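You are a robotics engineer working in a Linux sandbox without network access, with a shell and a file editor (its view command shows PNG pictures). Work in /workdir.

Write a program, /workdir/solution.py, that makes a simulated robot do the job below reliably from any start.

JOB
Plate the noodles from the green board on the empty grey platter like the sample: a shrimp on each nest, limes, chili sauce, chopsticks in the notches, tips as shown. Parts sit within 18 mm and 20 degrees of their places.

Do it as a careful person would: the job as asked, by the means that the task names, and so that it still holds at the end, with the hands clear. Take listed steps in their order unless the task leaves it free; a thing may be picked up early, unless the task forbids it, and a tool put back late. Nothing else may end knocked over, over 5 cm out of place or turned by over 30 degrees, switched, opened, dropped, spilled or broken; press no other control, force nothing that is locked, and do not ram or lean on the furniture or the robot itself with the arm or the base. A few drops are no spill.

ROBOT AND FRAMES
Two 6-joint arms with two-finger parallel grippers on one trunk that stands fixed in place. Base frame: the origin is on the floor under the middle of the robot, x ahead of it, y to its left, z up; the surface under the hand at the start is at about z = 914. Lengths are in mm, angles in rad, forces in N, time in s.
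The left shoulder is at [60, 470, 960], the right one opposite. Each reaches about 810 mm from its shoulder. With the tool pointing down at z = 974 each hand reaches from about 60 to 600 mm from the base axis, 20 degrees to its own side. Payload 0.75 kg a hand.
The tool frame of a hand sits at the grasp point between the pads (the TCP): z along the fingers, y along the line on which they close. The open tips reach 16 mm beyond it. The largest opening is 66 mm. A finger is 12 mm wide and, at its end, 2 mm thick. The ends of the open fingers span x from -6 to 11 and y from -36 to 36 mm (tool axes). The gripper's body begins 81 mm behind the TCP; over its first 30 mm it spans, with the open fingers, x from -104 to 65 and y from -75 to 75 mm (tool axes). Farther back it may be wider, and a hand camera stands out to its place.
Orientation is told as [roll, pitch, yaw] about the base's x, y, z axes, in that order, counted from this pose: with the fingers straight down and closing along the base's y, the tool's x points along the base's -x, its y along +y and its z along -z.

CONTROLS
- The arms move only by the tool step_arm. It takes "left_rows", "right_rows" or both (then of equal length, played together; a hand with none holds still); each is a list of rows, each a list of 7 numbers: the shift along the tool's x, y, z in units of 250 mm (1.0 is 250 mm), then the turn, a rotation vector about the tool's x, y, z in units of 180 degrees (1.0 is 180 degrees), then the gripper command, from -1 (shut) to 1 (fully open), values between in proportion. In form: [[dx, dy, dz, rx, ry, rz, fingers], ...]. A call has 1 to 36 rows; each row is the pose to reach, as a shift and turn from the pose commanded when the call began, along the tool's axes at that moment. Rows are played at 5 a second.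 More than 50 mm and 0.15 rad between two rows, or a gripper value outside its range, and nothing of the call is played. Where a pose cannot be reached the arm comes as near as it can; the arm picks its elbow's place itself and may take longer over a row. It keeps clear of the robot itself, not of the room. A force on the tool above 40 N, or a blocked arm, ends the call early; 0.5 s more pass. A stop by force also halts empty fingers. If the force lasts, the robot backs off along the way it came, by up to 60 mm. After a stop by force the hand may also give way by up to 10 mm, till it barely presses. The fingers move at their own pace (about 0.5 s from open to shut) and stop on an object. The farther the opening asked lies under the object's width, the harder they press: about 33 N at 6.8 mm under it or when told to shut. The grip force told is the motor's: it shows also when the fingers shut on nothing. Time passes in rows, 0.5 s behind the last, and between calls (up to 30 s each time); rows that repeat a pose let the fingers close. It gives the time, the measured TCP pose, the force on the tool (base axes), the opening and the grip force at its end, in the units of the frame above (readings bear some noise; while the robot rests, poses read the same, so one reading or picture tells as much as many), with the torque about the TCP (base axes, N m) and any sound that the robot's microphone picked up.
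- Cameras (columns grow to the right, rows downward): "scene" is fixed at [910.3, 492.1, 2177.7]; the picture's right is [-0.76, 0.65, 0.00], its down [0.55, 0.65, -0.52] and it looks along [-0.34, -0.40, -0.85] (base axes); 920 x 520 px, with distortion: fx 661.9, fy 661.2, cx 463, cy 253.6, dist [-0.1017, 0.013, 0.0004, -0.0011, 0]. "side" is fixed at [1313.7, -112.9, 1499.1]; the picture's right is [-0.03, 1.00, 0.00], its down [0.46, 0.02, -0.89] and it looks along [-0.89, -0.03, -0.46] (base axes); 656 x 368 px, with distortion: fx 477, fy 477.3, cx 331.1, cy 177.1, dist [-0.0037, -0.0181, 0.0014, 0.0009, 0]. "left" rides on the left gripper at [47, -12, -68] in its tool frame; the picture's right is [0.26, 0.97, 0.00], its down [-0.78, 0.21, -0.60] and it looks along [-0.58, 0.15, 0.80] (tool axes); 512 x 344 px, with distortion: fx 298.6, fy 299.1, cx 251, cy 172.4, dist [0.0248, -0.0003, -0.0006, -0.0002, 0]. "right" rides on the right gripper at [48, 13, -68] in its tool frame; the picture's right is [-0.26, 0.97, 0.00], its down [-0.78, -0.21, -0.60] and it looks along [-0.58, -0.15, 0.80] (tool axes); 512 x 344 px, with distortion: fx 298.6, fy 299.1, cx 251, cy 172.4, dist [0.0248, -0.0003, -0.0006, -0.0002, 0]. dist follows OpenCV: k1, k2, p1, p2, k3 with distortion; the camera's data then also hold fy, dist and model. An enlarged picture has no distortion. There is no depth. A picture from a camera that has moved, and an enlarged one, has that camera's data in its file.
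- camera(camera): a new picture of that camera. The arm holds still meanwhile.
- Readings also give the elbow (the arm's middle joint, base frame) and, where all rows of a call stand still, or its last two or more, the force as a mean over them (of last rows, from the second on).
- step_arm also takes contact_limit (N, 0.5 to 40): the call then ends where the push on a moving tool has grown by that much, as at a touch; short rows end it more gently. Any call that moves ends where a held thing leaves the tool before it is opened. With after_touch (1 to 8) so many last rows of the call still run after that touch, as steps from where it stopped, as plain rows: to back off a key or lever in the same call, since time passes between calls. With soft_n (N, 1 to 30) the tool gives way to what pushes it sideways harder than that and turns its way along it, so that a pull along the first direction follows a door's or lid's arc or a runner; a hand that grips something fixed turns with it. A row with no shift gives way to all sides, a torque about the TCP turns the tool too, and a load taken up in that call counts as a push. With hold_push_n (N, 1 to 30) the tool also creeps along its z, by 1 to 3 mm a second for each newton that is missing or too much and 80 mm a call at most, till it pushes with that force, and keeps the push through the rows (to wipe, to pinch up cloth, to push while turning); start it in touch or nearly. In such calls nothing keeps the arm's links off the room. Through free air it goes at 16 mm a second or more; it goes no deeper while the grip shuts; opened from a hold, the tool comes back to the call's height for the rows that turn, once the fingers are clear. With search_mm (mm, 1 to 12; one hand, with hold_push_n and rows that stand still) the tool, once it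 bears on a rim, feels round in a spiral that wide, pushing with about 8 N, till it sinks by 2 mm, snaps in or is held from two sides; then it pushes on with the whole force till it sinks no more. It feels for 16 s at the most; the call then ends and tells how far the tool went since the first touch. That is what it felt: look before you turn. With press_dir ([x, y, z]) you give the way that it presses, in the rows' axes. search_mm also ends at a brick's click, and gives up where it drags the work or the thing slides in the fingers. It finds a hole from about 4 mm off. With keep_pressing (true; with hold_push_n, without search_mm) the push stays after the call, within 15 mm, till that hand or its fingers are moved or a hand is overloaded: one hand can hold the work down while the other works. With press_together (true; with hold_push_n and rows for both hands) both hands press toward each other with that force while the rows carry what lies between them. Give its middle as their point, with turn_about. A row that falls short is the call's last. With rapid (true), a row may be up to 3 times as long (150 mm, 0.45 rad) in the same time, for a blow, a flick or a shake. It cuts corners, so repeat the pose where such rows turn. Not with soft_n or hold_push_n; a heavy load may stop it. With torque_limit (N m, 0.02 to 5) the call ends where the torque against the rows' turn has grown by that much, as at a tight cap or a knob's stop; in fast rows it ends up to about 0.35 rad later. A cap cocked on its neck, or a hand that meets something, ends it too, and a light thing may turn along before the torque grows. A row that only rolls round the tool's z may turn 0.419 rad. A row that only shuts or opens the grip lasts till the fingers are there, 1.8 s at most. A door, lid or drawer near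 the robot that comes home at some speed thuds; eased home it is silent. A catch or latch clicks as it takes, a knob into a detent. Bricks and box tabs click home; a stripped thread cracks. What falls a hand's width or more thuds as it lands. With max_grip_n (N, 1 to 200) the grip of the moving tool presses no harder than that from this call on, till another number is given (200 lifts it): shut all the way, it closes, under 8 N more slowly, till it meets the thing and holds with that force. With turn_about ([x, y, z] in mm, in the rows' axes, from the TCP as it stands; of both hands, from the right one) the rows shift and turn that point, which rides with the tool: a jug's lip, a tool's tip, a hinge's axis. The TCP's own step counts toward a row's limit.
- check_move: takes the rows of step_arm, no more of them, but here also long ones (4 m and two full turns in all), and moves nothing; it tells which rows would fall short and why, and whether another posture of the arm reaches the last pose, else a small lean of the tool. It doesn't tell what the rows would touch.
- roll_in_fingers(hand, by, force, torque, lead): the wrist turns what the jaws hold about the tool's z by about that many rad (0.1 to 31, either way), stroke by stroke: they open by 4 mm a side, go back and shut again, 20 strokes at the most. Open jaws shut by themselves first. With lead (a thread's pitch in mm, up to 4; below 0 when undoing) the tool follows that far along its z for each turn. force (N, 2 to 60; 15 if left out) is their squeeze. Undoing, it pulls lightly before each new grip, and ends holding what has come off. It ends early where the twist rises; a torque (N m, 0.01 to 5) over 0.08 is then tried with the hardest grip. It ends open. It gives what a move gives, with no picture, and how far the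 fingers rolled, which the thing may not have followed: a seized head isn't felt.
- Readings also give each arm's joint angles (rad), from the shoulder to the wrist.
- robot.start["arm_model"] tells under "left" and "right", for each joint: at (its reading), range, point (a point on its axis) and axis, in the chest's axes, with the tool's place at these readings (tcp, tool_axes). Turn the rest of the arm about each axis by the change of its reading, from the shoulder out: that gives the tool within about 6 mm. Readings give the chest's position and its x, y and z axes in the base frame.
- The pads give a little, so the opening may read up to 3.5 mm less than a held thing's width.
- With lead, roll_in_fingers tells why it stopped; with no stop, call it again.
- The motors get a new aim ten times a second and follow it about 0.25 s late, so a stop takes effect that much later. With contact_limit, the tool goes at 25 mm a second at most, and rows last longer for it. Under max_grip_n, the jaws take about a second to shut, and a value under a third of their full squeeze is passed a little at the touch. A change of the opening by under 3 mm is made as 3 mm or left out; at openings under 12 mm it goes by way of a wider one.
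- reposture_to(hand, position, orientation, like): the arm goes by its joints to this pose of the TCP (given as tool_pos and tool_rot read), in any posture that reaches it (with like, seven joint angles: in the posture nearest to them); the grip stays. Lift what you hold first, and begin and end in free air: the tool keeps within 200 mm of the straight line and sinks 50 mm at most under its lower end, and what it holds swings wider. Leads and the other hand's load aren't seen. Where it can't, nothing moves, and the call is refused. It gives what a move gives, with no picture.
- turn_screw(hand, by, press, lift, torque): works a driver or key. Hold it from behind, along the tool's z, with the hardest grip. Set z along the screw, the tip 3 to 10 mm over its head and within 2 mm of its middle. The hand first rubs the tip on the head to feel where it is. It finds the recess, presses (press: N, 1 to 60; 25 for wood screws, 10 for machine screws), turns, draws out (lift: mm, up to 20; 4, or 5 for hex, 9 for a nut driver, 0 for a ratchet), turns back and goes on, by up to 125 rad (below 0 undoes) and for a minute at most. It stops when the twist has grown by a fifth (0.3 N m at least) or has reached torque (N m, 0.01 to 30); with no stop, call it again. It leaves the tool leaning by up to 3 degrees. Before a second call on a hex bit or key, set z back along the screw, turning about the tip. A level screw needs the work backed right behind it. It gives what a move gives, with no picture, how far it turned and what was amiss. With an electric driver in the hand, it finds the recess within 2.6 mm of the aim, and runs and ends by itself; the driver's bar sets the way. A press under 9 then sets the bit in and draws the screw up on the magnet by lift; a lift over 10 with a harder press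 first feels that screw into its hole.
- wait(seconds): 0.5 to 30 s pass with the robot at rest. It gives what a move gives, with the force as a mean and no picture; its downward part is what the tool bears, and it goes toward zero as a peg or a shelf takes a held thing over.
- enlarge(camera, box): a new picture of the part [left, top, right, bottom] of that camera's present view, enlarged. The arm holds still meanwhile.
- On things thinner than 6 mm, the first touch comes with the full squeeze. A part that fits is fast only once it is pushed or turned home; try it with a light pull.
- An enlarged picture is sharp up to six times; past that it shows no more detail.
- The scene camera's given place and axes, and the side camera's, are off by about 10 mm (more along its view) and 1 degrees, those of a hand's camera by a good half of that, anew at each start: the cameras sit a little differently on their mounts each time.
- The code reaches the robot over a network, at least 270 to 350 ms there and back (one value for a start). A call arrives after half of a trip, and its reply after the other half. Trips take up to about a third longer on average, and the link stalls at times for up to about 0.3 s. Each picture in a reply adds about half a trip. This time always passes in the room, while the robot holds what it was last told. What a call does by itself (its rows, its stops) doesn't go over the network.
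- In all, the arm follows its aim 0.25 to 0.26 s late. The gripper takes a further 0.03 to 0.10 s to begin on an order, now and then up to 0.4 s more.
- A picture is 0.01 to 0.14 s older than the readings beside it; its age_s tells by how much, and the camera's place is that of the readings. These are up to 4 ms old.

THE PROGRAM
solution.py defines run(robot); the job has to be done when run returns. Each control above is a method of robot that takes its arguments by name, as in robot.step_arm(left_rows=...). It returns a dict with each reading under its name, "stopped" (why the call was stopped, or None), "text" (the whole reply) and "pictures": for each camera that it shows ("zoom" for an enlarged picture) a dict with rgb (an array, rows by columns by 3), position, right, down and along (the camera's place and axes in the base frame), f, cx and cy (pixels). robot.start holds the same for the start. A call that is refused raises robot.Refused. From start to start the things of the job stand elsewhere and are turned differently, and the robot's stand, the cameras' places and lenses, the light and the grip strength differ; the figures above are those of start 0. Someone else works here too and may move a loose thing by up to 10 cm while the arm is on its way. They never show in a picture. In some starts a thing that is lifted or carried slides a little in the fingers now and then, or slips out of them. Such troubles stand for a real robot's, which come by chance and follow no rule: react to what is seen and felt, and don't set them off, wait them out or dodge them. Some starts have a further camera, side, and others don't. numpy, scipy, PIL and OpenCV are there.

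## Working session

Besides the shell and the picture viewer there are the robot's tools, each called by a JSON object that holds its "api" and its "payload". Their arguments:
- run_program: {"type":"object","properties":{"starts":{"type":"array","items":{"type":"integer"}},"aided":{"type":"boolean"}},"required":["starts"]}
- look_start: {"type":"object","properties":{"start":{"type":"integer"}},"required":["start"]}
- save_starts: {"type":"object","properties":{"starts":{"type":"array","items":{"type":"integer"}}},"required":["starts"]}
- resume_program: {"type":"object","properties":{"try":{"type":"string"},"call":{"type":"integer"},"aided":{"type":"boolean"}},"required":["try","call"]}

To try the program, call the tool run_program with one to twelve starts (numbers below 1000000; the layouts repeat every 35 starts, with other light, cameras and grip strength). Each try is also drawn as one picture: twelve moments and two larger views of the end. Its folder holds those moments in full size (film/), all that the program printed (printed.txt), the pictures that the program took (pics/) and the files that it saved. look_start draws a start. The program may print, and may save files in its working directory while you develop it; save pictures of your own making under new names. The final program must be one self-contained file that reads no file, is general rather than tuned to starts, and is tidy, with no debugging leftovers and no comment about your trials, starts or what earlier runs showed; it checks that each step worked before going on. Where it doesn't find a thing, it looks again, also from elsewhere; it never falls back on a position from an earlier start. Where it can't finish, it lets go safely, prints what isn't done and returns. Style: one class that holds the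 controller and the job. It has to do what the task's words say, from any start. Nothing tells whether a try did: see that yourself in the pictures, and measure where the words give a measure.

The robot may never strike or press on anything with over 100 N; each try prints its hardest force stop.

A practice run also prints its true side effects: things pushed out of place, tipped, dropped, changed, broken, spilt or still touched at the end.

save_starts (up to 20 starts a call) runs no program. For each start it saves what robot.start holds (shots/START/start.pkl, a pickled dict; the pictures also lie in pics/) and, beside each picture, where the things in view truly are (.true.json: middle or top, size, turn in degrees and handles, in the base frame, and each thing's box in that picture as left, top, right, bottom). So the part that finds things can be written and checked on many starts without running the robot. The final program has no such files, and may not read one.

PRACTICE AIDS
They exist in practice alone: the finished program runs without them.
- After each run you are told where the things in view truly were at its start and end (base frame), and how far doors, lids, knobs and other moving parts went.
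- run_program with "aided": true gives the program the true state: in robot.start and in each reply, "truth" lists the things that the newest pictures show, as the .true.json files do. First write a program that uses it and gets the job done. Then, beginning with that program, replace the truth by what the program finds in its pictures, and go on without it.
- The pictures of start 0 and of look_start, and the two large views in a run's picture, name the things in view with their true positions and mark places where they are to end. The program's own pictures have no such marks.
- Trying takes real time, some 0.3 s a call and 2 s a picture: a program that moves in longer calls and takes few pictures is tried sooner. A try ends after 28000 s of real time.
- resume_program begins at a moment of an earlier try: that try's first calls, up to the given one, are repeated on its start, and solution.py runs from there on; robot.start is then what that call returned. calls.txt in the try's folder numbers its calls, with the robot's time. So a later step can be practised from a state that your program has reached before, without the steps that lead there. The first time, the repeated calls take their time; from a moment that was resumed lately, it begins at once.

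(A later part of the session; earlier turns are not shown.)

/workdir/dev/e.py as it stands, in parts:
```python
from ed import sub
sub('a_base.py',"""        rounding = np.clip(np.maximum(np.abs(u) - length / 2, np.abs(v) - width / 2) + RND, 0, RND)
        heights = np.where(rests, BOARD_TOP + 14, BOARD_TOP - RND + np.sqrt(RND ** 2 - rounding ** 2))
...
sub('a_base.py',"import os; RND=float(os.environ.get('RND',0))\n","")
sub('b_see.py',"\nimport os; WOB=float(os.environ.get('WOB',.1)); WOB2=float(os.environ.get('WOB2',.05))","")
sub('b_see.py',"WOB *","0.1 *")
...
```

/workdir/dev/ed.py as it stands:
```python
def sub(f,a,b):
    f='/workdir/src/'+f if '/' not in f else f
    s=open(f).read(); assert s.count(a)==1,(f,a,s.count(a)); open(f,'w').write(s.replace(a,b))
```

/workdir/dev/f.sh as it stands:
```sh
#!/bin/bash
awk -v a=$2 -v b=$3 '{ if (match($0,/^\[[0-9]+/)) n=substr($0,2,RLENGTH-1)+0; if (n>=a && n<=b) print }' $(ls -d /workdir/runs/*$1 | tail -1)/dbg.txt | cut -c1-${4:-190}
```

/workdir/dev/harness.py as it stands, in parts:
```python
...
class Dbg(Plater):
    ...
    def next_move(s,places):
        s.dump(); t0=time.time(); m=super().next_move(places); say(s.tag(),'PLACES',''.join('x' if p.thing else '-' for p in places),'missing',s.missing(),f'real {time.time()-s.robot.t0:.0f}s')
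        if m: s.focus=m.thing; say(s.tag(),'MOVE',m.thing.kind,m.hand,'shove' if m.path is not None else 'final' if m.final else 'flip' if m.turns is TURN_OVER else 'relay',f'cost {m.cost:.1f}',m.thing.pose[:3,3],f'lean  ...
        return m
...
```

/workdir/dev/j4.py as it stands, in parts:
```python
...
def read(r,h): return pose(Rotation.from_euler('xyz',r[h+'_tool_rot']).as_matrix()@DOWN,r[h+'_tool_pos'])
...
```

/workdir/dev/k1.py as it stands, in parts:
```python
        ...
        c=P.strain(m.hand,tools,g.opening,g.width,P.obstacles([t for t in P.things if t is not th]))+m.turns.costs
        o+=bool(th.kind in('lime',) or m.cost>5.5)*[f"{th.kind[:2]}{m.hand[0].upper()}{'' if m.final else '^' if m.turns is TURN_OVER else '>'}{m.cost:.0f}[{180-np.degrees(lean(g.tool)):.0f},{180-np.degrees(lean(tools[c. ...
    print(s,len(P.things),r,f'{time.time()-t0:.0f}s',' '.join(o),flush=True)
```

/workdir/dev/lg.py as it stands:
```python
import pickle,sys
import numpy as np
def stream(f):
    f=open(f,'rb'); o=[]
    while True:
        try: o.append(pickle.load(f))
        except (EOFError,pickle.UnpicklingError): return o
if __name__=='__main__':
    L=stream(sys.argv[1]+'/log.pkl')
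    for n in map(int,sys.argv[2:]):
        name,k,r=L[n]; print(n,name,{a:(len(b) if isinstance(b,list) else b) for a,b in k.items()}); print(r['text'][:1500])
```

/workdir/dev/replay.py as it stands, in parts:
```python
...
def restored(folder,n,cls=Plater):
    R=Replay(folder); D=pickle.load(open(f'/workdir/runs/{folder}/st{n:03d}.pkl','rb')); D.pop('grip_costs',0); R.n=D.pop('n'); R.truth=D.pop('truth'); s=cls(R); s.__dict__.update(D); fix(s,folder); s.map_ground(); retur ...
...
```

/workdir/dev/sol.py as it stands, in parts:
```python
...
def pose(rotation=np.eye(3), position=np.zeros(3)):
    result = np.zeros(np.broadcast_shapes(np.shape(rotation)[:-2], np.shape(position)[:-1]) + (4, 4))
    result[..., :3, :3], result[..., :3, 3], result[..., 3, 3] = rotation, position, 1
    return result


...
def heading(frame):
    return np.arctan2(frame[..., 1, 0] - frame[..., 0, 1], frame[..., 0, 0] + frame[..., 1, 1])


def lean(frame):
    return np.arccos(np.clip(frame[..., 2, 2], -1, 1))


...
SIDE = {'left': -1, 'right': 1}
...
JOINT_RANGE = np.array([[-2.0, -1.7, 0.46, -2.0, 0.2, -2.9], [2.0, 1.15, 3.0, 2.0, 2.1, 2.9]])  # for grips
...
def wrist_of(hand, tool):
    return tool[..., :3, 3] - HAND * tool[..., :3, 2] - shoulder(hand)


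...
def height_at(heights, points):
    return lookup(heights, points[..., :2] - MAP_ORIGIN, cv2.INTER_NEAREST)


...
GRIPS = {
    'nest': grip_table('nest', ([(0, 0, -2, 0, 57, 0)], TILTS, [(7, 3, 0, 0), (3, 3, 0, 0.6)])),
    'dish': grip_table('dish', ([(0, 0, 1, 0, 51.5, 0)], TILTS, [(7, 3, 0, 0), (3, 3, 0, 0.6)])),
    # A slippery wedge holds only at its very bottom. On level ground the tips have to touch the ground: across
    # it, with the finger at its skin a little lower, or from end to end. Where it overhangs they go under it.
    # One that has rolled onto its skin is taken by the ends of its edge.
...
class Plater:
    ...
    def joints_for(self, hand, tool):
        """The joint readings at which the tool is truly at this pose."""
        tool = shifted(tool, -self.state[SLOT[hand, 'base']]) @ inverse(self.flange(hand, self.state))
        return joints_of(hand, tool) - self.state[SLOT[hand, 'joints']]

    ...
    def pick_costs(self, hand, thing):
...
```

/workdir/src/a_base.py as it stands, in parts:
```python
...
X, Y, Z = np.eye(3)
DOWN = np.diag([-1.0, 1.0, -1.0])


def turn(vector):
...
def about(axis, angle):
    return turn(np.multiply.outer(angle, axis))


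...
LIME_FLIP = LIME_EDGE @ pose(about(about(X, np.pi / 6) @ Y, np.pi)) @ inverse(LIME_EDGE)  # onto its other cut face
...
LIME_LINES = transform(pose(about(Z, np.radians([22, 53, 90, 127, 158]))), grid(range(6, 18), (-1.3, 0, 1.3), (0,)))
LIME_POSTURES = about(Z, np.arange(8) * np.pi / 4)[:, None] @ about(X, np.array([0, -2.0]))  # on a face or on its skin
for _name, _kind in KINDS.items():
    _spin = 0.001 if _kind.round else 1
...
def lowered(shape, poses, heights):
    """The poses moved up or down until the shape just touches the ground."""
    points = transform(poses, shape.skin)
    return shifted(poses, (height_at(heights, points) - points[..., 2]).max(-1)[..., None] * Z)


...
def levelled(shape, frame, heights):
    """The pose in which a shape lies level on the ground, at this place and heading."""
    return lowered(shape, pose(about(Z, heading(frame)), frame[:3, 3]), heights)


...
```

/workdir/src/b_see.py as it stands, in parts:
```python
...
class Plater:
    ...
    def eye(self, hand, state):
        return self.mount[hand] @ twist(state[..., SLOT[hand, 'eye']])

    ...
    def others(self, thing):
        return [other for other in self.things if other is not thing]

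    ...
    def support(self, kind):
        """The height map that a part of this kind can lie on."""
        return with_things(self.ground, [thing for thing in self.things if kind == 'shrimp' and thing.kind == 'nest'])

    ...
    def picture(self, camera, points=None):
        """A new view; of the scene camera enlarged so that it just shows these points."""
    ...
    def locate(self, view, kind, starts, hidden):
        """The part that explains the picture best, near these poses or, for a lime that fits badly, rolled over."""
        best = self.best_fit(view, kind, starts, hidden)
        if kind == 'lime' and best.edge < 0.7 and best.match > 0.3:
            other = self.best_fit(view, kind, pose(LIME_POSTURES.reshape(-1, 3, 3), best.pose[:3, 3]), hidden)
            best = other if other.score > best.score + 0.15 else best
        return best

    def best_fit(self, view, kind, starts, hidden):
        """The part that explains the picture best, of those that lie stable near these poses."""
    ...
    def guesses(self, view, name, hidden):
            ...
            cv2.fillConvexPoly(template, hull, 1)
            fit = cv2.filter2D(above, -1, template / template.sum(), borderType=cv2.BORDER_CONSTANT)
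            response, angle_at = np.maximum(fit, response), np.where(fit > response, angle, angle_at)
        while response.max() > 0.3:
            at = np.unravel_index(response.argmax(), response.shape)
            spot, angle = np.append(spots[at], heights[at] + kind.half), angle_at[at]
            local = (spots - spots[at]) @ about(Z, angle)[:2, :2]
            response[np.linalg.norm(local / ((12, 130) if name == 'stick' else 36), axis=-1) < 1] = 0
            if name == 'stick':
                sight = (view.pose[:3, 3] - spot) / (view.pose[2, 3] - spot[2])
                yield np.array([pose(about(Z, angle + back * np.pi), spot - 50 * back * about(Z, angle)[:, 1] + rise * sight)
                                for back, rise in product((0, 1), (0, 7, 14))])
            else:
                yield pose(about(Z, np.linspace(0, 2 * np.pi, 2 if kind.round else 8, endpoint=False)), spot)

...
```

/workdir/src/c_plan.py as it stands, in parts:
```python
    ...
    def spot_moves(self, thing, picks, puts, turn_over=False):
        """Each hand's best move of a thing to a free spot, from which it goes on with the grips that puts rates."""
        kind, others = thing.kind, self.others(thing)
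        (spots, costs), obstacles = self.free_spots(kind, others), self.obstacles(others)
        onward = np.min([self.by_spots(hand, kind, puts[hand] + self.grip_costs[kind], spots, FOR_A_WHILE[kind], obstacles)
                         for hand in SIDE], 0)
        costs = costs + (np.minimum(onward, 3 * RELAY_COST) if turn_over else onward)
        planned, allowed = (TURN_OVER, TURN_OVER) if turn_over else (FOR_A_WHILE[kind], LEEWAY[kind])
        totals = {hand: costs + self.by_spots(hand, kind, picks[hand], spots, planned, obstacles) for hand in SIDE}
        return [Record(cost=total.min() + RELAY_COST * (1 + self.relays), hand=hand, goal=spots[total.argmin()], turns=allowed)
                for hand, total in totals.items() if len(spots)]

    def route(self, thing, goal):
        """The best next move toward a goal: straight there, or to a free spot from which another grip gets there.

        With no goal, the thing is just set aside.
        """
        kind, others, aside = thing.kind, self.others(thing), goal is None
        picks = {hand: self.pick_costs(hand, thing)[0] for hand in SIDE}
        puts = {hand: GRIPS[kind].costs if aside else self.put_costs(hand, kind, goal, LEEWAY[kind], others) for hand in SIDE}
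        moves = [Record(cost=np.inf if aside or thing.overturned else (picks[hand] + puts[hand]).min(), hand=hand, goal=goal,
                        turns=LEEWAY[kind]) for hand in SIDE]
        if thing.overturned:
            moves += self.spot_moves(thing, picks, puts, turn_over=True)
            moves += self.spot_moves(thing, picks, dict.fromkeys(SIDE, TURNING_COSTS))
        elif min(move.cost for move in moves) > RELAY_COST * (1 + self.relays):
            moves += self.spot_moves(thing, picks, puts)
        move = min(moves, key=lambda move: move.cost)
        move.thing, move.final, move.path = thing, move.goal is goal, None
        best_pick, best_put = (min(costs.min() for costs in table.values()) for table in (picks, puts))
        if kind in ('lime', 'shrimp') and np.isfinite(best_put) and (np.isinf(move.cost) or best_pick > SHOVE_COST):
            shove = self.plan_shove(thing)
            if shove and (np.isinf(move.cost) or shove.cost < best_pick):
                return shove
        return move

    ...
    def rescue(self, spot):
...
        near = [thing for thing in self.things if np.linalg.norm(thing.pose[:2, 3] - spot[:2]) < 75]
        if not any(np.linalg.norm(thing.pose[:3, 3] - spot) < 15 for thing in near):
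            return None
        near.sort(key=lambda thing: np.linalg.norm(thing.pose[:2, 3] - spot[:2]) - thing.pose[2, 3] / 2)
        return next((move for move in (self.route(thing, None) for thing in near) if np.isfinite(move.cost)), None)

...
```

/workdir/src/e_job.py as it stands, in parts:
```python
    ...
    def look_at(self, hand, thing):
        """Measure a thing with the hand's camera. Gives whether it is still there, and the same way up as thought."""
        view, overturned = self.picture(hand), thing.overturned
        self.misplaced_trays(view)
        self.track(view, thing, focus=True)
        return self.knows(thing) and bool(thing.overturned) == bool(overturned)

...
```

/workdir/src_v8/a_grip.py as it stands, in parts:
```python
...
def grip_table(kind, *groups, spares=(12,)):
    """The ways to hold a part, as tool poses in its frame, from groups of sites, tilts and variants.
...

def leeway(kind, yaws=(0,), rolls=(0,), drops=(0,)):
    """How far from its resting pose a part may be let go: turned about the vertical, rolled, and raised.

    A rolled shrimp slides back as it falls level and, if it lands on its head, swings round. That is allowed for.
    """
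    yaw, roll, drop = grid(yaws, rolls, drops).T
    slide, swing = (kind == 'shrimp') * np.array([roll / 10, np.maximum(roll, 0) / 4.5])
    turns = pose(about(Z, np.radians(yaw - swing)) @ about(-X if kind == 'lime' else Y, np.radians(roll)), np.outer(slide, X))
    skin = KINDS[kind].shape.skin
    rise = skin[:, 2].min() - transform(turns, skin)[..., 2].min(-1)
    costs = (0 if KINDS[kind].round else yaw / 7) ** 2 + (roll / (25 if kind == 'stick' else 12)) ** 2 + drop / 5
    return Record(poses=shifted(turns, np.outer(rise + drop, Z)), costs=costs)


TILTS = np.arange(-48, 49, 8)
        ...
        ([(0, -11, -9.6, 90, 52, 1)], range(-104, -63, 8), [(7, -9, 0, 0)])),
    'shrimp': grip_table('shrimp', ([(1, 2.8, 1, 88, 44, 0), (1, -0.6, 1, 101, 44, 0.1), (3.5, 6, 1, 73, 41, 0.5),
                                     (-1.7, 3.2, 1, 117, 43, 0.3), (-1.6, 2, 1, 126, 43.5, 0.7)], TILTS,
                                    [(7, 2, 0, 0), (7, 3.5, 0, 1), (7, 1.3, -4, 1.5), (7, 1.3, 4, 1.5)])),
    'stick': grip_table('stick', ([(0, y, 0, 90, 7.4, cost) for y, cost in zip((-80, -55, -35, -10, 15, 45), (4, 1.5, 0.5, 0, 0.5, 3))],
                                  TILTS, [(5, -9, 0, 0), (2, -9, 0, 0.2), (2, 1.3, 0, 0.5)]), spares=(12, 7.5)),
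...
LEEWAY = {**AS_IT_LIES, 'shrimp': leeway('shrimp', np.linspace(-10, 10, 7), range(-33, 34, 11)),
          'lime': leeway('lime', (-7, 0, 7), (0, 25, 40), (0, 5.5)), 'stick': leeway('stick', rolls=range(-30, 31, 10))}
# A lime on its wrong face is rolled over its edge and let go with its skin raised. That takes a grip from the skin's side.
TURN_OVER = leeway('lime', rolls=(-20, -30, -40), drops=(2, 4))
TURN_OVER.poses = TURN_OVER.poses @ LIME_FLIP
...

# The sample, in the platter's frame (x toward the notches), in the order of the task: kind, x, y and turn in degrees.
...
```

```bash
cd /workdir/dev; python sum.py 033; grep -h " MOVE \|NEW\|LOST" ../runs/033_start401/dbg.txt | cut -c1-150
```

```text
033_start401 i 407:shR>7! 426:neR>8! 447:neR>12! lost-sh 466:neR5 484:neR5 lost-sh 508:shR12 530:shR>16 FAIL i 540:neR>5! lost-sh 561:neR2 DROP@570 lost-sh 579:neR4 603:shR7 lost-sh 624:shR5 DROP@630 FAIL 635:shR6 FAIL lost-sh i 653:shL>9! FAIL END ['shrimp'] | xxxx-xxxxxx 1710s] real 607s
[407 1008s] MOVE shrimp right relay cost 6.7 [578.2 -94.7 957.6] lean 0 -> [405.   60.  921.6] err [2.9 0.3 0.6] yaw 1 tilt 0/0 RESCUE
[426 1055s] MOVE nest right relay cost 8.5 [573.7 -96.5 935. ] lean 0 -> [465.  75. 929.] err [ 0.4  0.4 -0. ] yaw 0 tilt 0/0 RESCUE
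[447 1114s] MOVE nest right relay cost 12.5 [640.3 -79.4 935. ] lean 0 -> [390. 150. 939.] err [ 0.6  1.  -0. ] yaw 0 tilt 0/0 RESCUE
        LOST shrimp [628.2 -70.2 957.6] m-0.67 err [121.2  44.    0.6] yaw 4 tilt 0/0
        NEW shrimp [337.1 140.3 931.5] m0.93 e0.74 err [-41.3 -17.6 -29.5] yaw 0 tilt 0/0
[466 1162s] MOVE nest right final cost 5.0 [466.9  72.9 929. ] lean 0 -> [640.9 -80.  935. ] err [0.3 0.6 0. ] yaw 0 tilt 0/0
[484 1210s] MOVE nest right final cost 5.1 [391.6 149.7 939. ] lean 0 -> [576.1 -94.9 935. ] err [1.3 2.3 0. ] yaw 0 tilt 0/0
        LOST shrimp [336.9 140.7 931.5] m-0.16 err [-66.3  85.4  10.5] yaw -57 tilt 0/0
        NEW shrimp [567.8 -80.5 957.6] m0.87 e0.63 err [3.  0.6 0.6] yaw 2 tilt 0/0
[508 1261s] MOVE shrimp right final cost 11.9 [401.7  54.2 921.6] lean 0 -> [641.  -80.7 957.6] err [-1.8 -1.2  0.6] yaw 0 tilt 0/0
[530 1328s] MOVE shrimp right relay cost 16.0 [567.8 -80.6 957.6] lean 0 -> [375.   45.  921.6] err [3.  0.6 0.6] yaw 2 tilt 0/0
[540 1369s] MOVE nest right relay cost 4.8 [574.4 -95.3 935. ] lean 0 -> [390.  60. 929.] err [ 1.3 -0.2  0. ] yaw 0 tilt 0/0 RESCUE
        LOST shrimp [565.5 -81.9 957.6] m0.16 err [58.5 32.2  0.6] yaw -13 tilt 0/0
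        NEW shrimp [335.6  47.5 921.6] m0.92 e0.76 err [-39.9 -21.7 -29.4] yaw -3 tilt 0/0
[561 1414s] MOVE nest right final cost 1.9 [389.4  59.1 929. ] lean 0 -> [576.1 -95.  935. ] err [0.9 1.8 0. ] yaw 0 tilt 0/0
        LOST shrimp [335.8  47.3 921.6] m-0.46 err [-162.8  -38.7    1.6] yaw 70 tilt 0/172
        NEW nest [459.4  19.8 938.5] m0.79 e0.77 err [-0.2  0.4  0.5] yaw 0 tilt 29/29
        NEW shrimp [506.9  89.8 921.6] m0.72 e0.38 err [8.4 3.3 1.6] yaw 136 tilt 0/172
[579 1458s] MOVE nest right final cost 3.7 [459.4  19.8 938.5] lean 29 -> [576.2 -95.2 935. ] err [-0.2  0.3  0.5] yaw 0 tilt 29/29
[603 1516s] MOVE shrimp right final cost 6.8 [506.8  89.7 921.6] lean 0 -> [576.3 -96.1 957.6] err [8.5 3.2 1.6] yaw 136 tilt 0/172
        LOST shrimp [575.9 -98.1 957.6] m0.30 err [10.6 -5.5  1.6] yaw 137 tilt 0/172
        NEW shrimp [568.4 -89.6 956.6] m0.65 e0.56 err [3.3 2.9 0.6] yaw -172 tilt 14/172
[624 1564s] MOVE shrimp right final cost 5.4 [568.4 -89.5 956.6] lean 14 -> [576.6 -96.3 957.6] err [3.3 3.  0.6] yaw -172 tilt 14/172
[635 1604s] MOVE shrimp right final cost 6.4 [570.9 -80.6 956.5] lean 9 -> [576.5 -96.  957.6] err [ 3.9 -4.4  0.5] yaw -127 tilt 9/172
        LOST shrimp [570.9 -80.4 956.5] m-0.00 err [  5.9 -31.4  26.5] yaw -84 tilt 9/23
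        NEW shrimp [564.  -47.8 929.6] m0.76 e0.70 err [-0.9  1.3 -0.4] yaw -2 tilt 25/23
[653 1672s] MOVE shrimp left relay cost 9.1 [564.  -47.  927.6] lean 0 -> [405.  150.  931.6] err [-0.8  1.9 -2.4] yaw -2 tilt 0/23 RESCUE
```

```bash
cd /workdir/dev; export OMP_NUM_THREADS=1; cat > t1.py <<'E'
from replay import *
import harness; harness.OUT=sys.stdout
s=restored('027_start401',193,Dbg); s.dump=lambda:None; [t.__dict__.setdefault('overturned',False) for t in s.things]
th=[t for t in s.things if t.kind=='shrimp' and t.pose[0,3]>600][0]; print(th.pose[:3,3],np.degrees(heading(th.pose)),[t.pose[:3,3] for t in s.things if t.kind=='nest'])
G=GRIPS['shrimp']; tools=th.pose@G.tools
for hand in SIDE:
    j=s.joints_for(hand,tools); reach=((j>JOINT_RANGE[0])&(j<JOINT_RANGE[1])).all(-1); c=s.pick_costs(hand,th)[0]
    print(hand,reach.sum(),np.isfinite(c).sum(), (180-np.degrees(lean(tools[reach]))).round(),G.widths[reach])
    k=np.argsort(np.linalg.norm(wrist_of(hand,tools),axis=1))[:6]; print(np.linalg.norm(wrist_of(hand,tools),axis=1)[k],j[k].round(2).tolist())
print([ (x['name'],x['centre'],x['yaw'],x['tilt']) for x in s.robot.truth if 'shrimp' in x['name']])
E
python t1.py | cut -c1-400; ./f.sh 033_start401 530 540 150
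```

```text
[627.4 -69.7 957.6] -143.62410112109424 [array([639.9, -79.4, 935. ]), array([573.6, -97.1, 935. ]), array([ 505.9, -114.2,  935. ])]
left 0 0 [] []
[640.4 640.5 640.7 640.9 645.1 645.1] [[-0.76, 1.14, 0.21, -0.0, 0.91, 3.07], [-0.75, 1.14, 0.21, -0.07, 0.91, 3.07], [-0.76, 1.14, 0.21, -0.0, 0.91, 3.07], [-0.78, 1.14, 0.21, 0.07, 0.91, 3.07], [-0.77, 1.14, 0.21, -0.0, 0.92, -0.07], [-0.75, 1.14, 0.21, -0.07, 0.92, -0.07]]
right 0 0 [] []
[620.7 623.1 628.9 629.3 631.5 631.8] [[0.82, 1.14, 0.22, -0.75, 1.36, -1.92], [0.81, 1.13, 0.22, -0.74, 1.37, 1.21], [0.82, 1.14, 0.22, -0.77, 1.41, -1.96], [0.82, 1.14, 0.22, -0.77, 1.41, -1.96], [0.82, 1.14, 0.22, -0.77, 1.41, 1.17], [0.82, 1.13, 0.22, -0.77, 1.41, 1.17]]
[('jumbo shrimp', [626.0, -70.0, 957.0], -136.0, 0), ('jumbo shrimp', [471.0, 246.0, 931.0], 6.0, 0), ('jumbo shrimp', [579.0, 257.0, 931.0], 116.0, 0)]
[530 1328s]   see scene b10 
[530 1328s] PLACES xxxx-xxxxxx missing [] real 271s
[530 1328s] MOVE shrimp right relay cost 16.0 [567.8 -80.6 957.6] lean 0 -> [375.   45.  921.6] err [3.  0.6 0.6] yaw 2 tilt 0/0
[530 1328s]   grip w41.0 tilt 40 at [567.1 -91.  970.8]
[531 1340s]    move r 36 to [ 568.4 -122.3 1007.5] err [ 0.4  3.1 -1. ] 0.6 up 0.8 w 52.8 0.0   
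[532 1340s]   see right p8 b10 
        upd shrimp [566.1 -82.1 957.6] by 2.5/0 m0.59 e0.54 err [ 0.9 -1.   0.6] yaw 2 tilt 0/0
[532 1340s]   grip None
[532 1340s] PICK FAILED
[533 1348s]    move r 42 to [ 250. -700. 1140.] err [ 1.6 -0.9  2.7] 0.3 up 1.1 w 52.8 0.0   
[534 1348s]   see scene p10 b10 
[535 1348s]   see scene b10 
[535 1348s] PLACES xxxx-xxxxxx missing [] real 287s
[535 1348s] INSPECT shrimp [565.9 -82.  957.6]
[536 1361s]    move r 36 to [ 535.2  -99.3 1008.9] err [-1.8  2.1  0.5] 0.2 up 0.4 w 65.8 0.1   
[537 1361s]   see right p10 
        upd shrimp [565.7 -81.9 957.6] by 0.4/0 m0.81 e0.65 err [ 0.5 -0.8  0.6] yaw 2 tilt 0/0
[538 1369s]    move r 42 to [ 250. -700. 1140.] err [ 0.7 -0.7  1.4] 0.4 up 0.1 w 65.8 0.1   
[539 1369s]   see scene p10 b10 
[540 1369s]   see scene b10 
[540 1369s] MOVE nest right relay cost 4.8 [574.4 -95.3 935. ] lean 0 -> [390.  60. 929.] err [ 1.3 -0.2  0. ] yaw 0 tilt 0/0 RESCUE
[540 1369s]   grip w57.0 tilt 24 at [573.6 -95.9 942.4]
```

```bash
cd /workdir/dev; export OMP_NUM_THREADS=1; cp -r ../src ../src_v9; python - <<'E'
from ed import sub
sub('b_see.py',"""            if name == 'stick':
                sight = (view.pose[:3, 3] - spot) / (view.pose[2, 3] - spot[2])
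                yield""","""            sight = (view.pose[:3, 3] - spot) / (view.pose[2, 3] - spot[2])
            if name == 'shrimp' and height_at(self.support(name), spot + 30 * sight[None])[0] > heights[at] + 20:
                spot = spot + 30 * sight  # what seems to lie behind a nest lies on it
            if name == 'stick':
                yield""")
sub('c_plan.py',"""        kind, others, aside = thing.kind, self.others(thing), goal is None
""","""        kind, others, aside = thing.kind, self.others(thing), goal is None
        for other in others:
            if (kind, other.kind) == ('nest', 'shrimp') and np.linalg.norm((other.pose - thing.pose)[:2, 3]) < 28:
                move = self.route(other, None)
                if np.isfinite(move.cost):
                    return move
""")
sub('c_plan.py',"With no goal, the thing is just set aside.","With no goal, the thing is just set aside. So is, first of all, a shrimp on a nest that has to move.")
sub('c_plan.py',"a neighbour (upper ones first). Or None.","a neighbour. Or None.")
sub('c_plan.py',"np.linalg.norm(thing.pose[:2, 3] - spot[:2]) - thing.pose[2, 3] / 2)","np.linalg.norm(thing.pose[:2, 3] - spot[:2]))")
E
./mk.sh; grep -n "enlarge\|camera" ../runs/033_start401/calls.txt | sed -n '1,3p;$p'; wc -l ../runs/033_start401/calls.txt; python - <<'E'
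import lg
L=lg.stream('/workdir/runs/033_start401/log.pkl'); print(len(L),[ (i+400,l[0][0]) for i,l in enumerate(L) if l[0] in('camera','enlarge') and (60<i<68 or 172<i<245)])
E
```

```text
2:2 7.1 s camera
3:3 8.9 s enlarge
4:4 9.6 s enlarge
665:665 1714.5 s enlarge
665 ../runs/033_start401/calls.txt
266 [(462, 'c'), (465, 'e'), (466, 'e'), (576, 'e'), (577, 'e'), (578, 'e'), (579, 'e'), (582, 'c'), (591, 'c'), (593, 'c'), (600, 'c'), (602, 'e'), (603, 'e'), (606, 'c'), (614, 'c'), (619, 'c'), (621, 'e'), (622, 'e'), (623, 'e'), (624, 'e'), (626, 'c'), (634, 'e'), (635, 'e'), (637, 'c')]
```

```bash
cd /workdir/dev; export OMP_NUM_THREADS=1; python - <<'E'
from ed import sub
sub('a_base.py',"""LIME_POSTURES = about(Z, np.arange(8) * np.pi / 4)[:, None] @ about(X, np.array([0, -2.0]))  # on a face or on its skin
""","""POSTURES = {name: about(Z, np.arange(8) * np.pi / 4)[:, None] @ about(X, np.array([0, roll]))  # upright or rolled over
            for name, roll in (('lime', -2.0), ('shrimp', np.pi))}
""")
sub('a_base.py',"""    return lowered(shape, pose(about(Z, heading(frame)), frame[:3, 3]), heights)
""","""    way_up = DOWN if lean(frame) > UPSIDE_DOWN else np.eye(3)
    return lowered(shape, pose(about(Z, heading(frame @ pose(way_up))) @ way_up, frame[:3, 3]), heights)


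def wrong_way_up(thing):
    return bool(thing.overturned or lean(thing.pose) > UPSIDE_DOWN)
""")
sub('a_base.py',"""DOWN = np.diag([-1.0, 1.0, -1.0])
""","""DOWN = np.diag([-1.0, 1.0, -1.0])
UPSIDE_DOWN = 2.6  # is what leans more than this
""")
sub('b_see.py',"""near these poses or, for a lime that fits badly, rolled over.\"\"\"
        best = self.best_fit(view, kind, starts, hidden)
        if kind == 'lime' and best.edge < 0.7 and best.match > 0.3:
            other = self.best_fit(view, kind, pose(LIME_POSTURES.reshape(-1, 3, 3), best.pose[:3, 3]), hidden)
""","""near these poses or, where it fits badly, in another posture.\"\"\"
        best = self.best_fit(view, kind, starts, hidden)
        if kind in POSTURES and best.edge < 0.7 and best.match > 0.3:
            other = self.best_fit(view, kind, pose(POSTURES[kind].reshape(-1, 3, 3), best.pose[:3, 3]), hidden)
""")
sub('a_grip.py',"""def leeway(kind, yaws=(0,), rolls=(0,), drops=(0,)):""","""def either_way_up(grips):
    \"\"\"A shrimp's grips, and their mirror images for one that lies upside down.\"\"\"
    mirrored = dict(vars(grips), families=-1 - grips.families,
                    tools=pose(np.diag([1, 1, -1]), 2 * Z) @ grips.tools @ np.diag([1, -1, 1, 1]))
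    return Record(**{name: np.concatenate([column, mirrored[name]]) for name, column in vars(grips).items()})


def leeway(kind, yaws=(0,), rolls=(0,), drops=(0,), axis=Y):""")
sub('a_grip.py',"""    slide, swing = (kind == 'shrimp') * np.array([roll / 10, np.maximum(roll, 0) / 4.5])
    turns = pose(about(Z, np.radians(yaw - swing)) @ about(-X if kind == 'lime' else Y, np.radians(roll)), np.outer(slide, X))
""","""    slide, swing = (kind == 'shrimp') * axis[1] * np.array([roll / 10, np.maximum(roll, 0) / 4.5])
    turns = pose(about(Z, np.radians(yaw - swing)) @ about(-X if kind == 'lime' else axis, np.radians(roll)), np.outer(slide, X))
""")
sub('a_grip.py',"""    'shrimp': grip_table('shrimp', ([(1, 2.8, 1, 88, 44, 0), (1, -0.6, 1, 101, 44, 0.1), (3.5, 6, 1, 73, 41, 0.5),
                                     (-1.7, 3.2, 1, 117, 43, 0.3), (-1.6, 2, 1, 126, 43.5, 0.7)], TILTS,
                                    [(7, 2, 0, 0), (7, 3.5, 0, 1), (7, 1.3, -4, 1.5), (7, 1.3, 4, 1.5)])),
""","""    'shrimp': either_way_up(grip_table(
        'shrimp',
        ([(1, 2.8, 1, 88, 44, 0), (1, -0.6, 1, 101, 44, 0.1), (3.5, 6, 1, 73, 41, 0.5), (-1.7, 3.2, 1, 117, 43, 0.3),
          (-1.6, 2, 1, 126, 43.5, 0.7)], TILTS, [(7, 2, 0, 0), (7, 3.5, 0, 1), (7, 1.3, -4, 1.5), (7, 1.3, 4, 1.5)]),
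        ([(1, 2.8, 1, 88, 44, 2), (1, -0.6, 1, 101, 44, 2)], (-55, 55), [(7, 2, 0, 0), (7, 3.5, 0, 1)]))),
""")
sub('a_grip.py',"""TURN_OVER = leeway('lime', rolls=(-20, -30, -40), drops=(2, 4))
TURN_OVER.poses = TURN_OVER.poses @ LIME_FLIP
TURNING_COSTS = np.where(lean(TURN_OVER.poses[2] @ GRIPS['lime'].tools) > np.pi - 0.9, 18, np.inf)
""","""# A shrimp that lies upside down is stood on its rim, a little past upright, so that it falls the right way up.
TURN_OVER = {'lime': leeway('lime', rolls=(-20, -30, -40), drops=(2, 4)),
             'shrimp': leeway('shrimp', rolls=(-78, -70, 70, 78), drops=(2,), axis=X)}
TURN_OVER['lime'].poses = TURN_OVER['lime'].poses @ LIME_FLIP
TURN_OVER['shrimp'].costs /= 6
TURNING_COSTS = np.where(lean(TURN_OVER['lime'].poses[2] @ GRIPS['lime'].tools) > np.pi - 0.9, 18, np.inf)
""")
sub('c_plan.py',"(TURN_OVER, TURN_OVER) if turn_over","(TURN_OVER[kind], TURN_OVER[kind]) if turn_over")
sub('c_plan.py',"""        moves = [Record(cost=np.inf if aside or thing.overturned else (picks[hand] + puts[hand]).min(), hand=hand, goal=goal,
                        turns=LEEWAY[kind]) for hand in SIDE]
        if thing.overturned:
            moves += self.spot_moves(thing, picks, puts, turn_over=True)
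            moves += self.spot_moves(thing, picks, dict.fromkeys(SIDE, TURNING_COSTS))
""","""        moves = [Record(cost=np.inf if aside or thing.overturned else (picks[hand] + puts[hand]).min(), hand=hand, goal=goal,
                        turns=LEEWAY[kind]) for hand in SIDE]
        if kind in TURN_OVER and wrong_way_up(thing):
            moves += self.spot_moves(thing, picks, puts, turn_over=True)
            if kind == 'lime':
                moves += self.spot_moves(thing, picks, dict.fromkeys(SIDE, TURNING_COSTS))
""")
sub('e_job.py',"view, overturned = self.picture(hand), thing.overturned","view, way_up = self.picture(hand), wrong_way_up(thing)")
sub('e_job.py',"bool(thing.overturned) == bool(overturned)","wrong_way_up(thing) == way_up")
for f in('harness.py','k1.py'):
    s=open(f).read().replace("m.turns is TURN_OVER","m.turns is TURN_OVER.get(m.thing.kind)").replace("m.turns is not TURN_OVER","m.turns is not TURN_OVER.get(th.kind)"); open(f,'w').write(s)
E
./mk.sh; cat hs.py | head -30; ls -la /tmp/*.pkl
```

```text
import pickle,sys,numpy as np
np.set_printoptions(linewidth=200,suppress=True,precision=1)
rms=lambda a: np.sqrt(np.mean(np.square(a)))
for f in sys.argv[1:]:
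    O=pickle.load(open(f,'rb')); print(f,len(O))
    A=[o for o in O if np.linalg.norm(o['e0'][:3])>25]; print(' absent m',np.round(sorted(o['m'] for o in A),2)[-6:]*100,'m0',np.round(sorted(o['m0'] or 0 for o in A),2)[-4:]*100)
    O=[o for o in O if np.linalg.norm(o['e0'][:3])<=25]
    for ph in('look','held','after'):
        Q=[o for o in O if o['phase']==ph]; print(' ',ph,len(Q),'lowest m',np.sort([o['m'] for o in Q])[:6]*100,'m0',np.sort([o['m0'] or 0 for o in Q])[:4]*100)
        for lo,hi in((0,.3),(.3,.5),(.5,.65),(.65,.8),(.8,2)):
            q=[o for o in Q if lo<=o['e']<hi]
            if q: print(f'    edge {lo}-{hi} n{len(q):3d}',*[f"{n}: xy {rms([np.linalg.norm(o[n][:2]) for o in q]):.1f} z {rms([o[n][2] for o in q]):.1f} yaw {rms([o[n][3] for o in q]):.1f} tilt {rms([o[n][4] for o in q]):.1f} |" for n in('e0','e1')])
-rw-r--r-- 1 agent agent     95071 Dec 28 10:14 /tmp/h1.pkl
-rw-r--r-- 1 agent agent     95071 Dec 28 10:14 /tmp/h6.pkl
-rw-r--r-- 1 agent agent 308729397 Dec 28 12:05 /tmp/hl.pkl
-rw-r--r-- 1 agent agent     69115 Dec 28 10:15 /tmp/hlime.pkl
-rw-r--r-- 1 agent agent     93275 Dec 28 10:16 /tmp/hnest.pkl
-rw-r--r-- 1 agent agent     48304 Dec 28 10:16 /tmp/hstick.pkl
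-rw-r--r-- 1 agent agent     47968 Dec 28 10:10 /tmp/moves.pkl
```

```bash
cd /workdir; ls; wc -l src/*.py; diff -r src_v9 src
```

```text
dev
pics
runs
shots
solution.py
src
src_v1
src_v2
src_v3
src_v4
src_v5
src_v6
src_v7
src_v8
src_v9
start0
   543 src/a_base.py
   115 src/a_grip.py
   413 src/b_see.py
   233 src/c_plan.py
   150 src/d_move.py
   275 src/e_job.py
  1729 total
diff -r src_v9/a_base.py src/a_base.py
21a22
> UPSIDE_DOWN = 2.6  # is what leans more than this
255c256,257
< LIME_POSTURES = about(Z, np.arange(8) * np.pi / 4)[:, None] @ about(X, np.array([0, -2.0]))  # on a face or on its skin
---
> POSTURES = {name: about(Z, np.arange(8) * np.pi / 4)[:, None] @ about(X, np.array([0, roll]))  # upright or rolled over
>             for name, roll in (('lime', -2.0), ('shrimp', np.pi))}
512c514,519
<     return lowered(shape, pose(about(Z, heading(frame)), frame[:3, 3]), heights)
---
>     way_up = DOWN if lean(frame) > UPSIDE_DOWN else np.eye(3)
>     return lowered(shape, pose(about(Z, heading(frame @ pose(way_up))) @ way_up, frame[:3, 3]), heights)
> 
> 
> def wrong_way_up(thing):
>     return bool(thing.overturned or lean(thing.pose) > UPSIDE_DOWN)
diff -r src_v9/a_grip.py src/a_grip.py
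54c54,61
< def leeway(kind, yaws=(0,), rolls=(0,), drops=(0,)):
---
> def either_way_up(grips):
>     """A shrimp's grips, and their mirror images for one that lies upside down."""
>     mirrored = dict(vars(grips), families=-1 - grips.families,
>                     tools=pose(np.diag([1, 1, -1]), 2 * Z) @ grips.tools @ np.diag([1, -1, 1, 1]))
>     return Record(**{name: np.concatenate([column, mirrored[name]]) for name, column in vars(grips).items()})
> 
> 
> def leeway(kind, yaws=(0,), rolls=(0,), drops=(0,), axis=Y):
60,61c67,68
<     slide, swing = (kind == 'shrimp') * np.array([roll / 10, np.maximum(roll, 0) / 4.5])
<     turns = pose(about(Z, np.radians(yaw - swing)) @ about(-X if kind == 'lime' else Y, np.radians(roll)), np.outer(slide, X))
---
>     slide, swing = (kind == 'shrimp') * axis[1] * np.array([roll / 10, np.maximum(roll, 0) / 4.5])
>     turns = pose(about(Z, np.radians(yaw - swing)) @ about(-X if kind == 'lime' else axis, np.radians(roll)), np.outer(slide, X))
85,87c92,96
<     'shrimp': grip_table('shrimp', ([(1, 2.8, 1, 88, 44, 0), (1, -0.6, 1, 101, 44, 0.1), (3.5, 6, 1, 73, 41, 0.5),
<                                      (-1.7, 3.2, 1, 117, 43, 0.3), (-1.6, 2, 1, 126, 43.5, 0.7)], TILTS,
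<                                     [(7, 2, 0, 0), (7, 3.5, 0, 1), (7, 1.3, -4, 1.5), (7, 1.3, 4, 1.5)])),
---
>     'shrimp': either_way_up(grip_table(
>         'shrimp',
>         ([(1, 2.8, 1, 88, 44, 0), (1, -0.6, 1, 101, 44, 0.1), (3.5, 6, 1, 73, 41, 0.5), (-1.7, 3.2, 1, 117, 43, 0.3),
>           (-1.6, 2, 1, 126, 43.5, 0.7)], TILTS, [(7, 2, 0, 0), (7, 3.5, 0, 1), (7, 1.3, -4, 1.5), (7, 1.3, 4, 1.5)]),
>         ([(1, 2.8, 1, 88, 44, 2), (1, -0.6, 1, 101, 44, 2)], (-55, 55), [(7, 2, 0, 0), (7, 3.5, 0, 1)]))),
97,99c106,111
< TURN_OVER = leeway('lime', rolls=(-20, -30, -40), drops=(2, 4))
< TURN_OVER.poses = TURN_OVER.poses @ LIME_FLIP
< TURNING_COSTS = np.where(lean(TURN_OVER.poses[2] @ GRIPS['lime'].tools) > np.pi - 0.9, 18, np.inf)
---
> # A shrimp that lies upside down is stood on its rim, a little past upright, so that it falls the right way up.
> TURN_OVER = {'lime': leeway('lime', rolls=(-20, -30, -40), drops=(2, 4)),
>              'shrimp': leeway('shrimp', rolls=(-78, -70, 70, 78), drops=(2,), axis=X)}
> TURN_OVER['lime'].poses = TURN_OVER['lime'].poses @ LIME_FLIP
> TURN_OVER['shrimp'].costs /= 6
> TURNING_COSTS = np.where(lean(TURN_OVER['lime'].poses[2] @ GRIPS['lime'].tools) > np.pi - 0.9, 18, np.inf)
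diff -r src_v9/b_see.py src/b_see.py
291c291
<         """The part that explains the picture best, near these poses or, for a lime that fits badly, rolled over."""
---
>         """The part that explains the picture best, near these poses or, where it fits badly, in another posture."""
293,294c293,294
<         if kind == 'lime' and best.edge < 0.7 and best.match > 0.3:
<             other = self.best_fit(view, kind, pose(LIME_POSTURES.reshape(-1, 3, 3), best.pose[:3, 3]), hidden)
---
>         if kind in POSTURES and best.edge < 0.7 and best.match > 0.3:
>             other = self.best_fit(view, kind, pose(POSTURES[kind].reshape(-1, 3, 3), best.pose[:3, 3]), hidden)
399a400,402
>             sight = (view.pose[:3, 3] - spot) / (view.pose[2, 3] - spot[2])
>             if name == 'shrimp' and height_at(self.support(name), spot + 30 * sight[None])[0] > heights[at] + 20:
>                 spot = spot + 30 * sight  # what seems to lie behind a nest lies on it
401d403
<                 sight = (view.pose[:3, 3] - spot) / (view.pose[2, 3] - spot[2])
diff -r src_v9/c_plan.py src/c_plan.py
86c86
<         planned, allowed = (TURN_OVER, TURN_OVER) if turn_over else (FOR_A_WHILE[kind], LEEWAY[kind])
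---
>         planned, allowed = (TURN_OVER[kind], TURN_OVER[kind]) if turn_over else (FOR_A_WHILE[kind], LEEWAY[kind])
94c94
<         With no goal, the thing is just set aside.
---
>         With no goal, the thing is just set aside. So is, first of all, a shrimp on a nest that has to move.
96a97,101
>         for other in others:
>             if (kind, other.kind) == ('nest', 'shrimp') and np.linalg.norm((other.pose - thing.pose)[:2, 3]) < 28:
>                 move = self.route(other, None)
>                 if np.isfinite(move.cost):
>                     return move
101c106
<         if thing.overturned:
---
>         if kind in TURN_OVER and wrong_way_up(thing):
103c108,109
<             moves += self.spot_moves(thing, picks, dict.fromkeys(SIDE, TURNING_COSTS))
---
>             if kind == 'lime':
>                 moves += self.spot_moves(thing, picks, dict.fromkeys(SIDE, TURNING_COSTS))
216c222
<         """A move that sets the thing at this spot aside or, if it is hemmed in, a neighbour (upper ones first). Or None."""
---
>         """A move that sets the thing at this spot aside or, if it is hemmed in, a neighbour. Or None."""
220c226
<         near.sort(key=lambda thing: np.linalg.norm(thing.pose[:2, 3] - spot[:2]) - thing.pose[2, 3] / 2)
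---
>         near.sort(key=lambda thing: np.linalg.norm(thing.pose[:2, 3] - spot[:2]))
diff -r src_v9/e_job.py src/e_job.py
74c74
<         view, overturned = self.picture(hand), thing.overturned
---
>         view, way_up = self.picture(hand), wrong_way_up(thing)
77c77
<         return self.knows(thing) and bool(thing.overturned) == bool(overturned)
---
>         return self.knows(thing) and wrong_way_up(thing) == way_up
```

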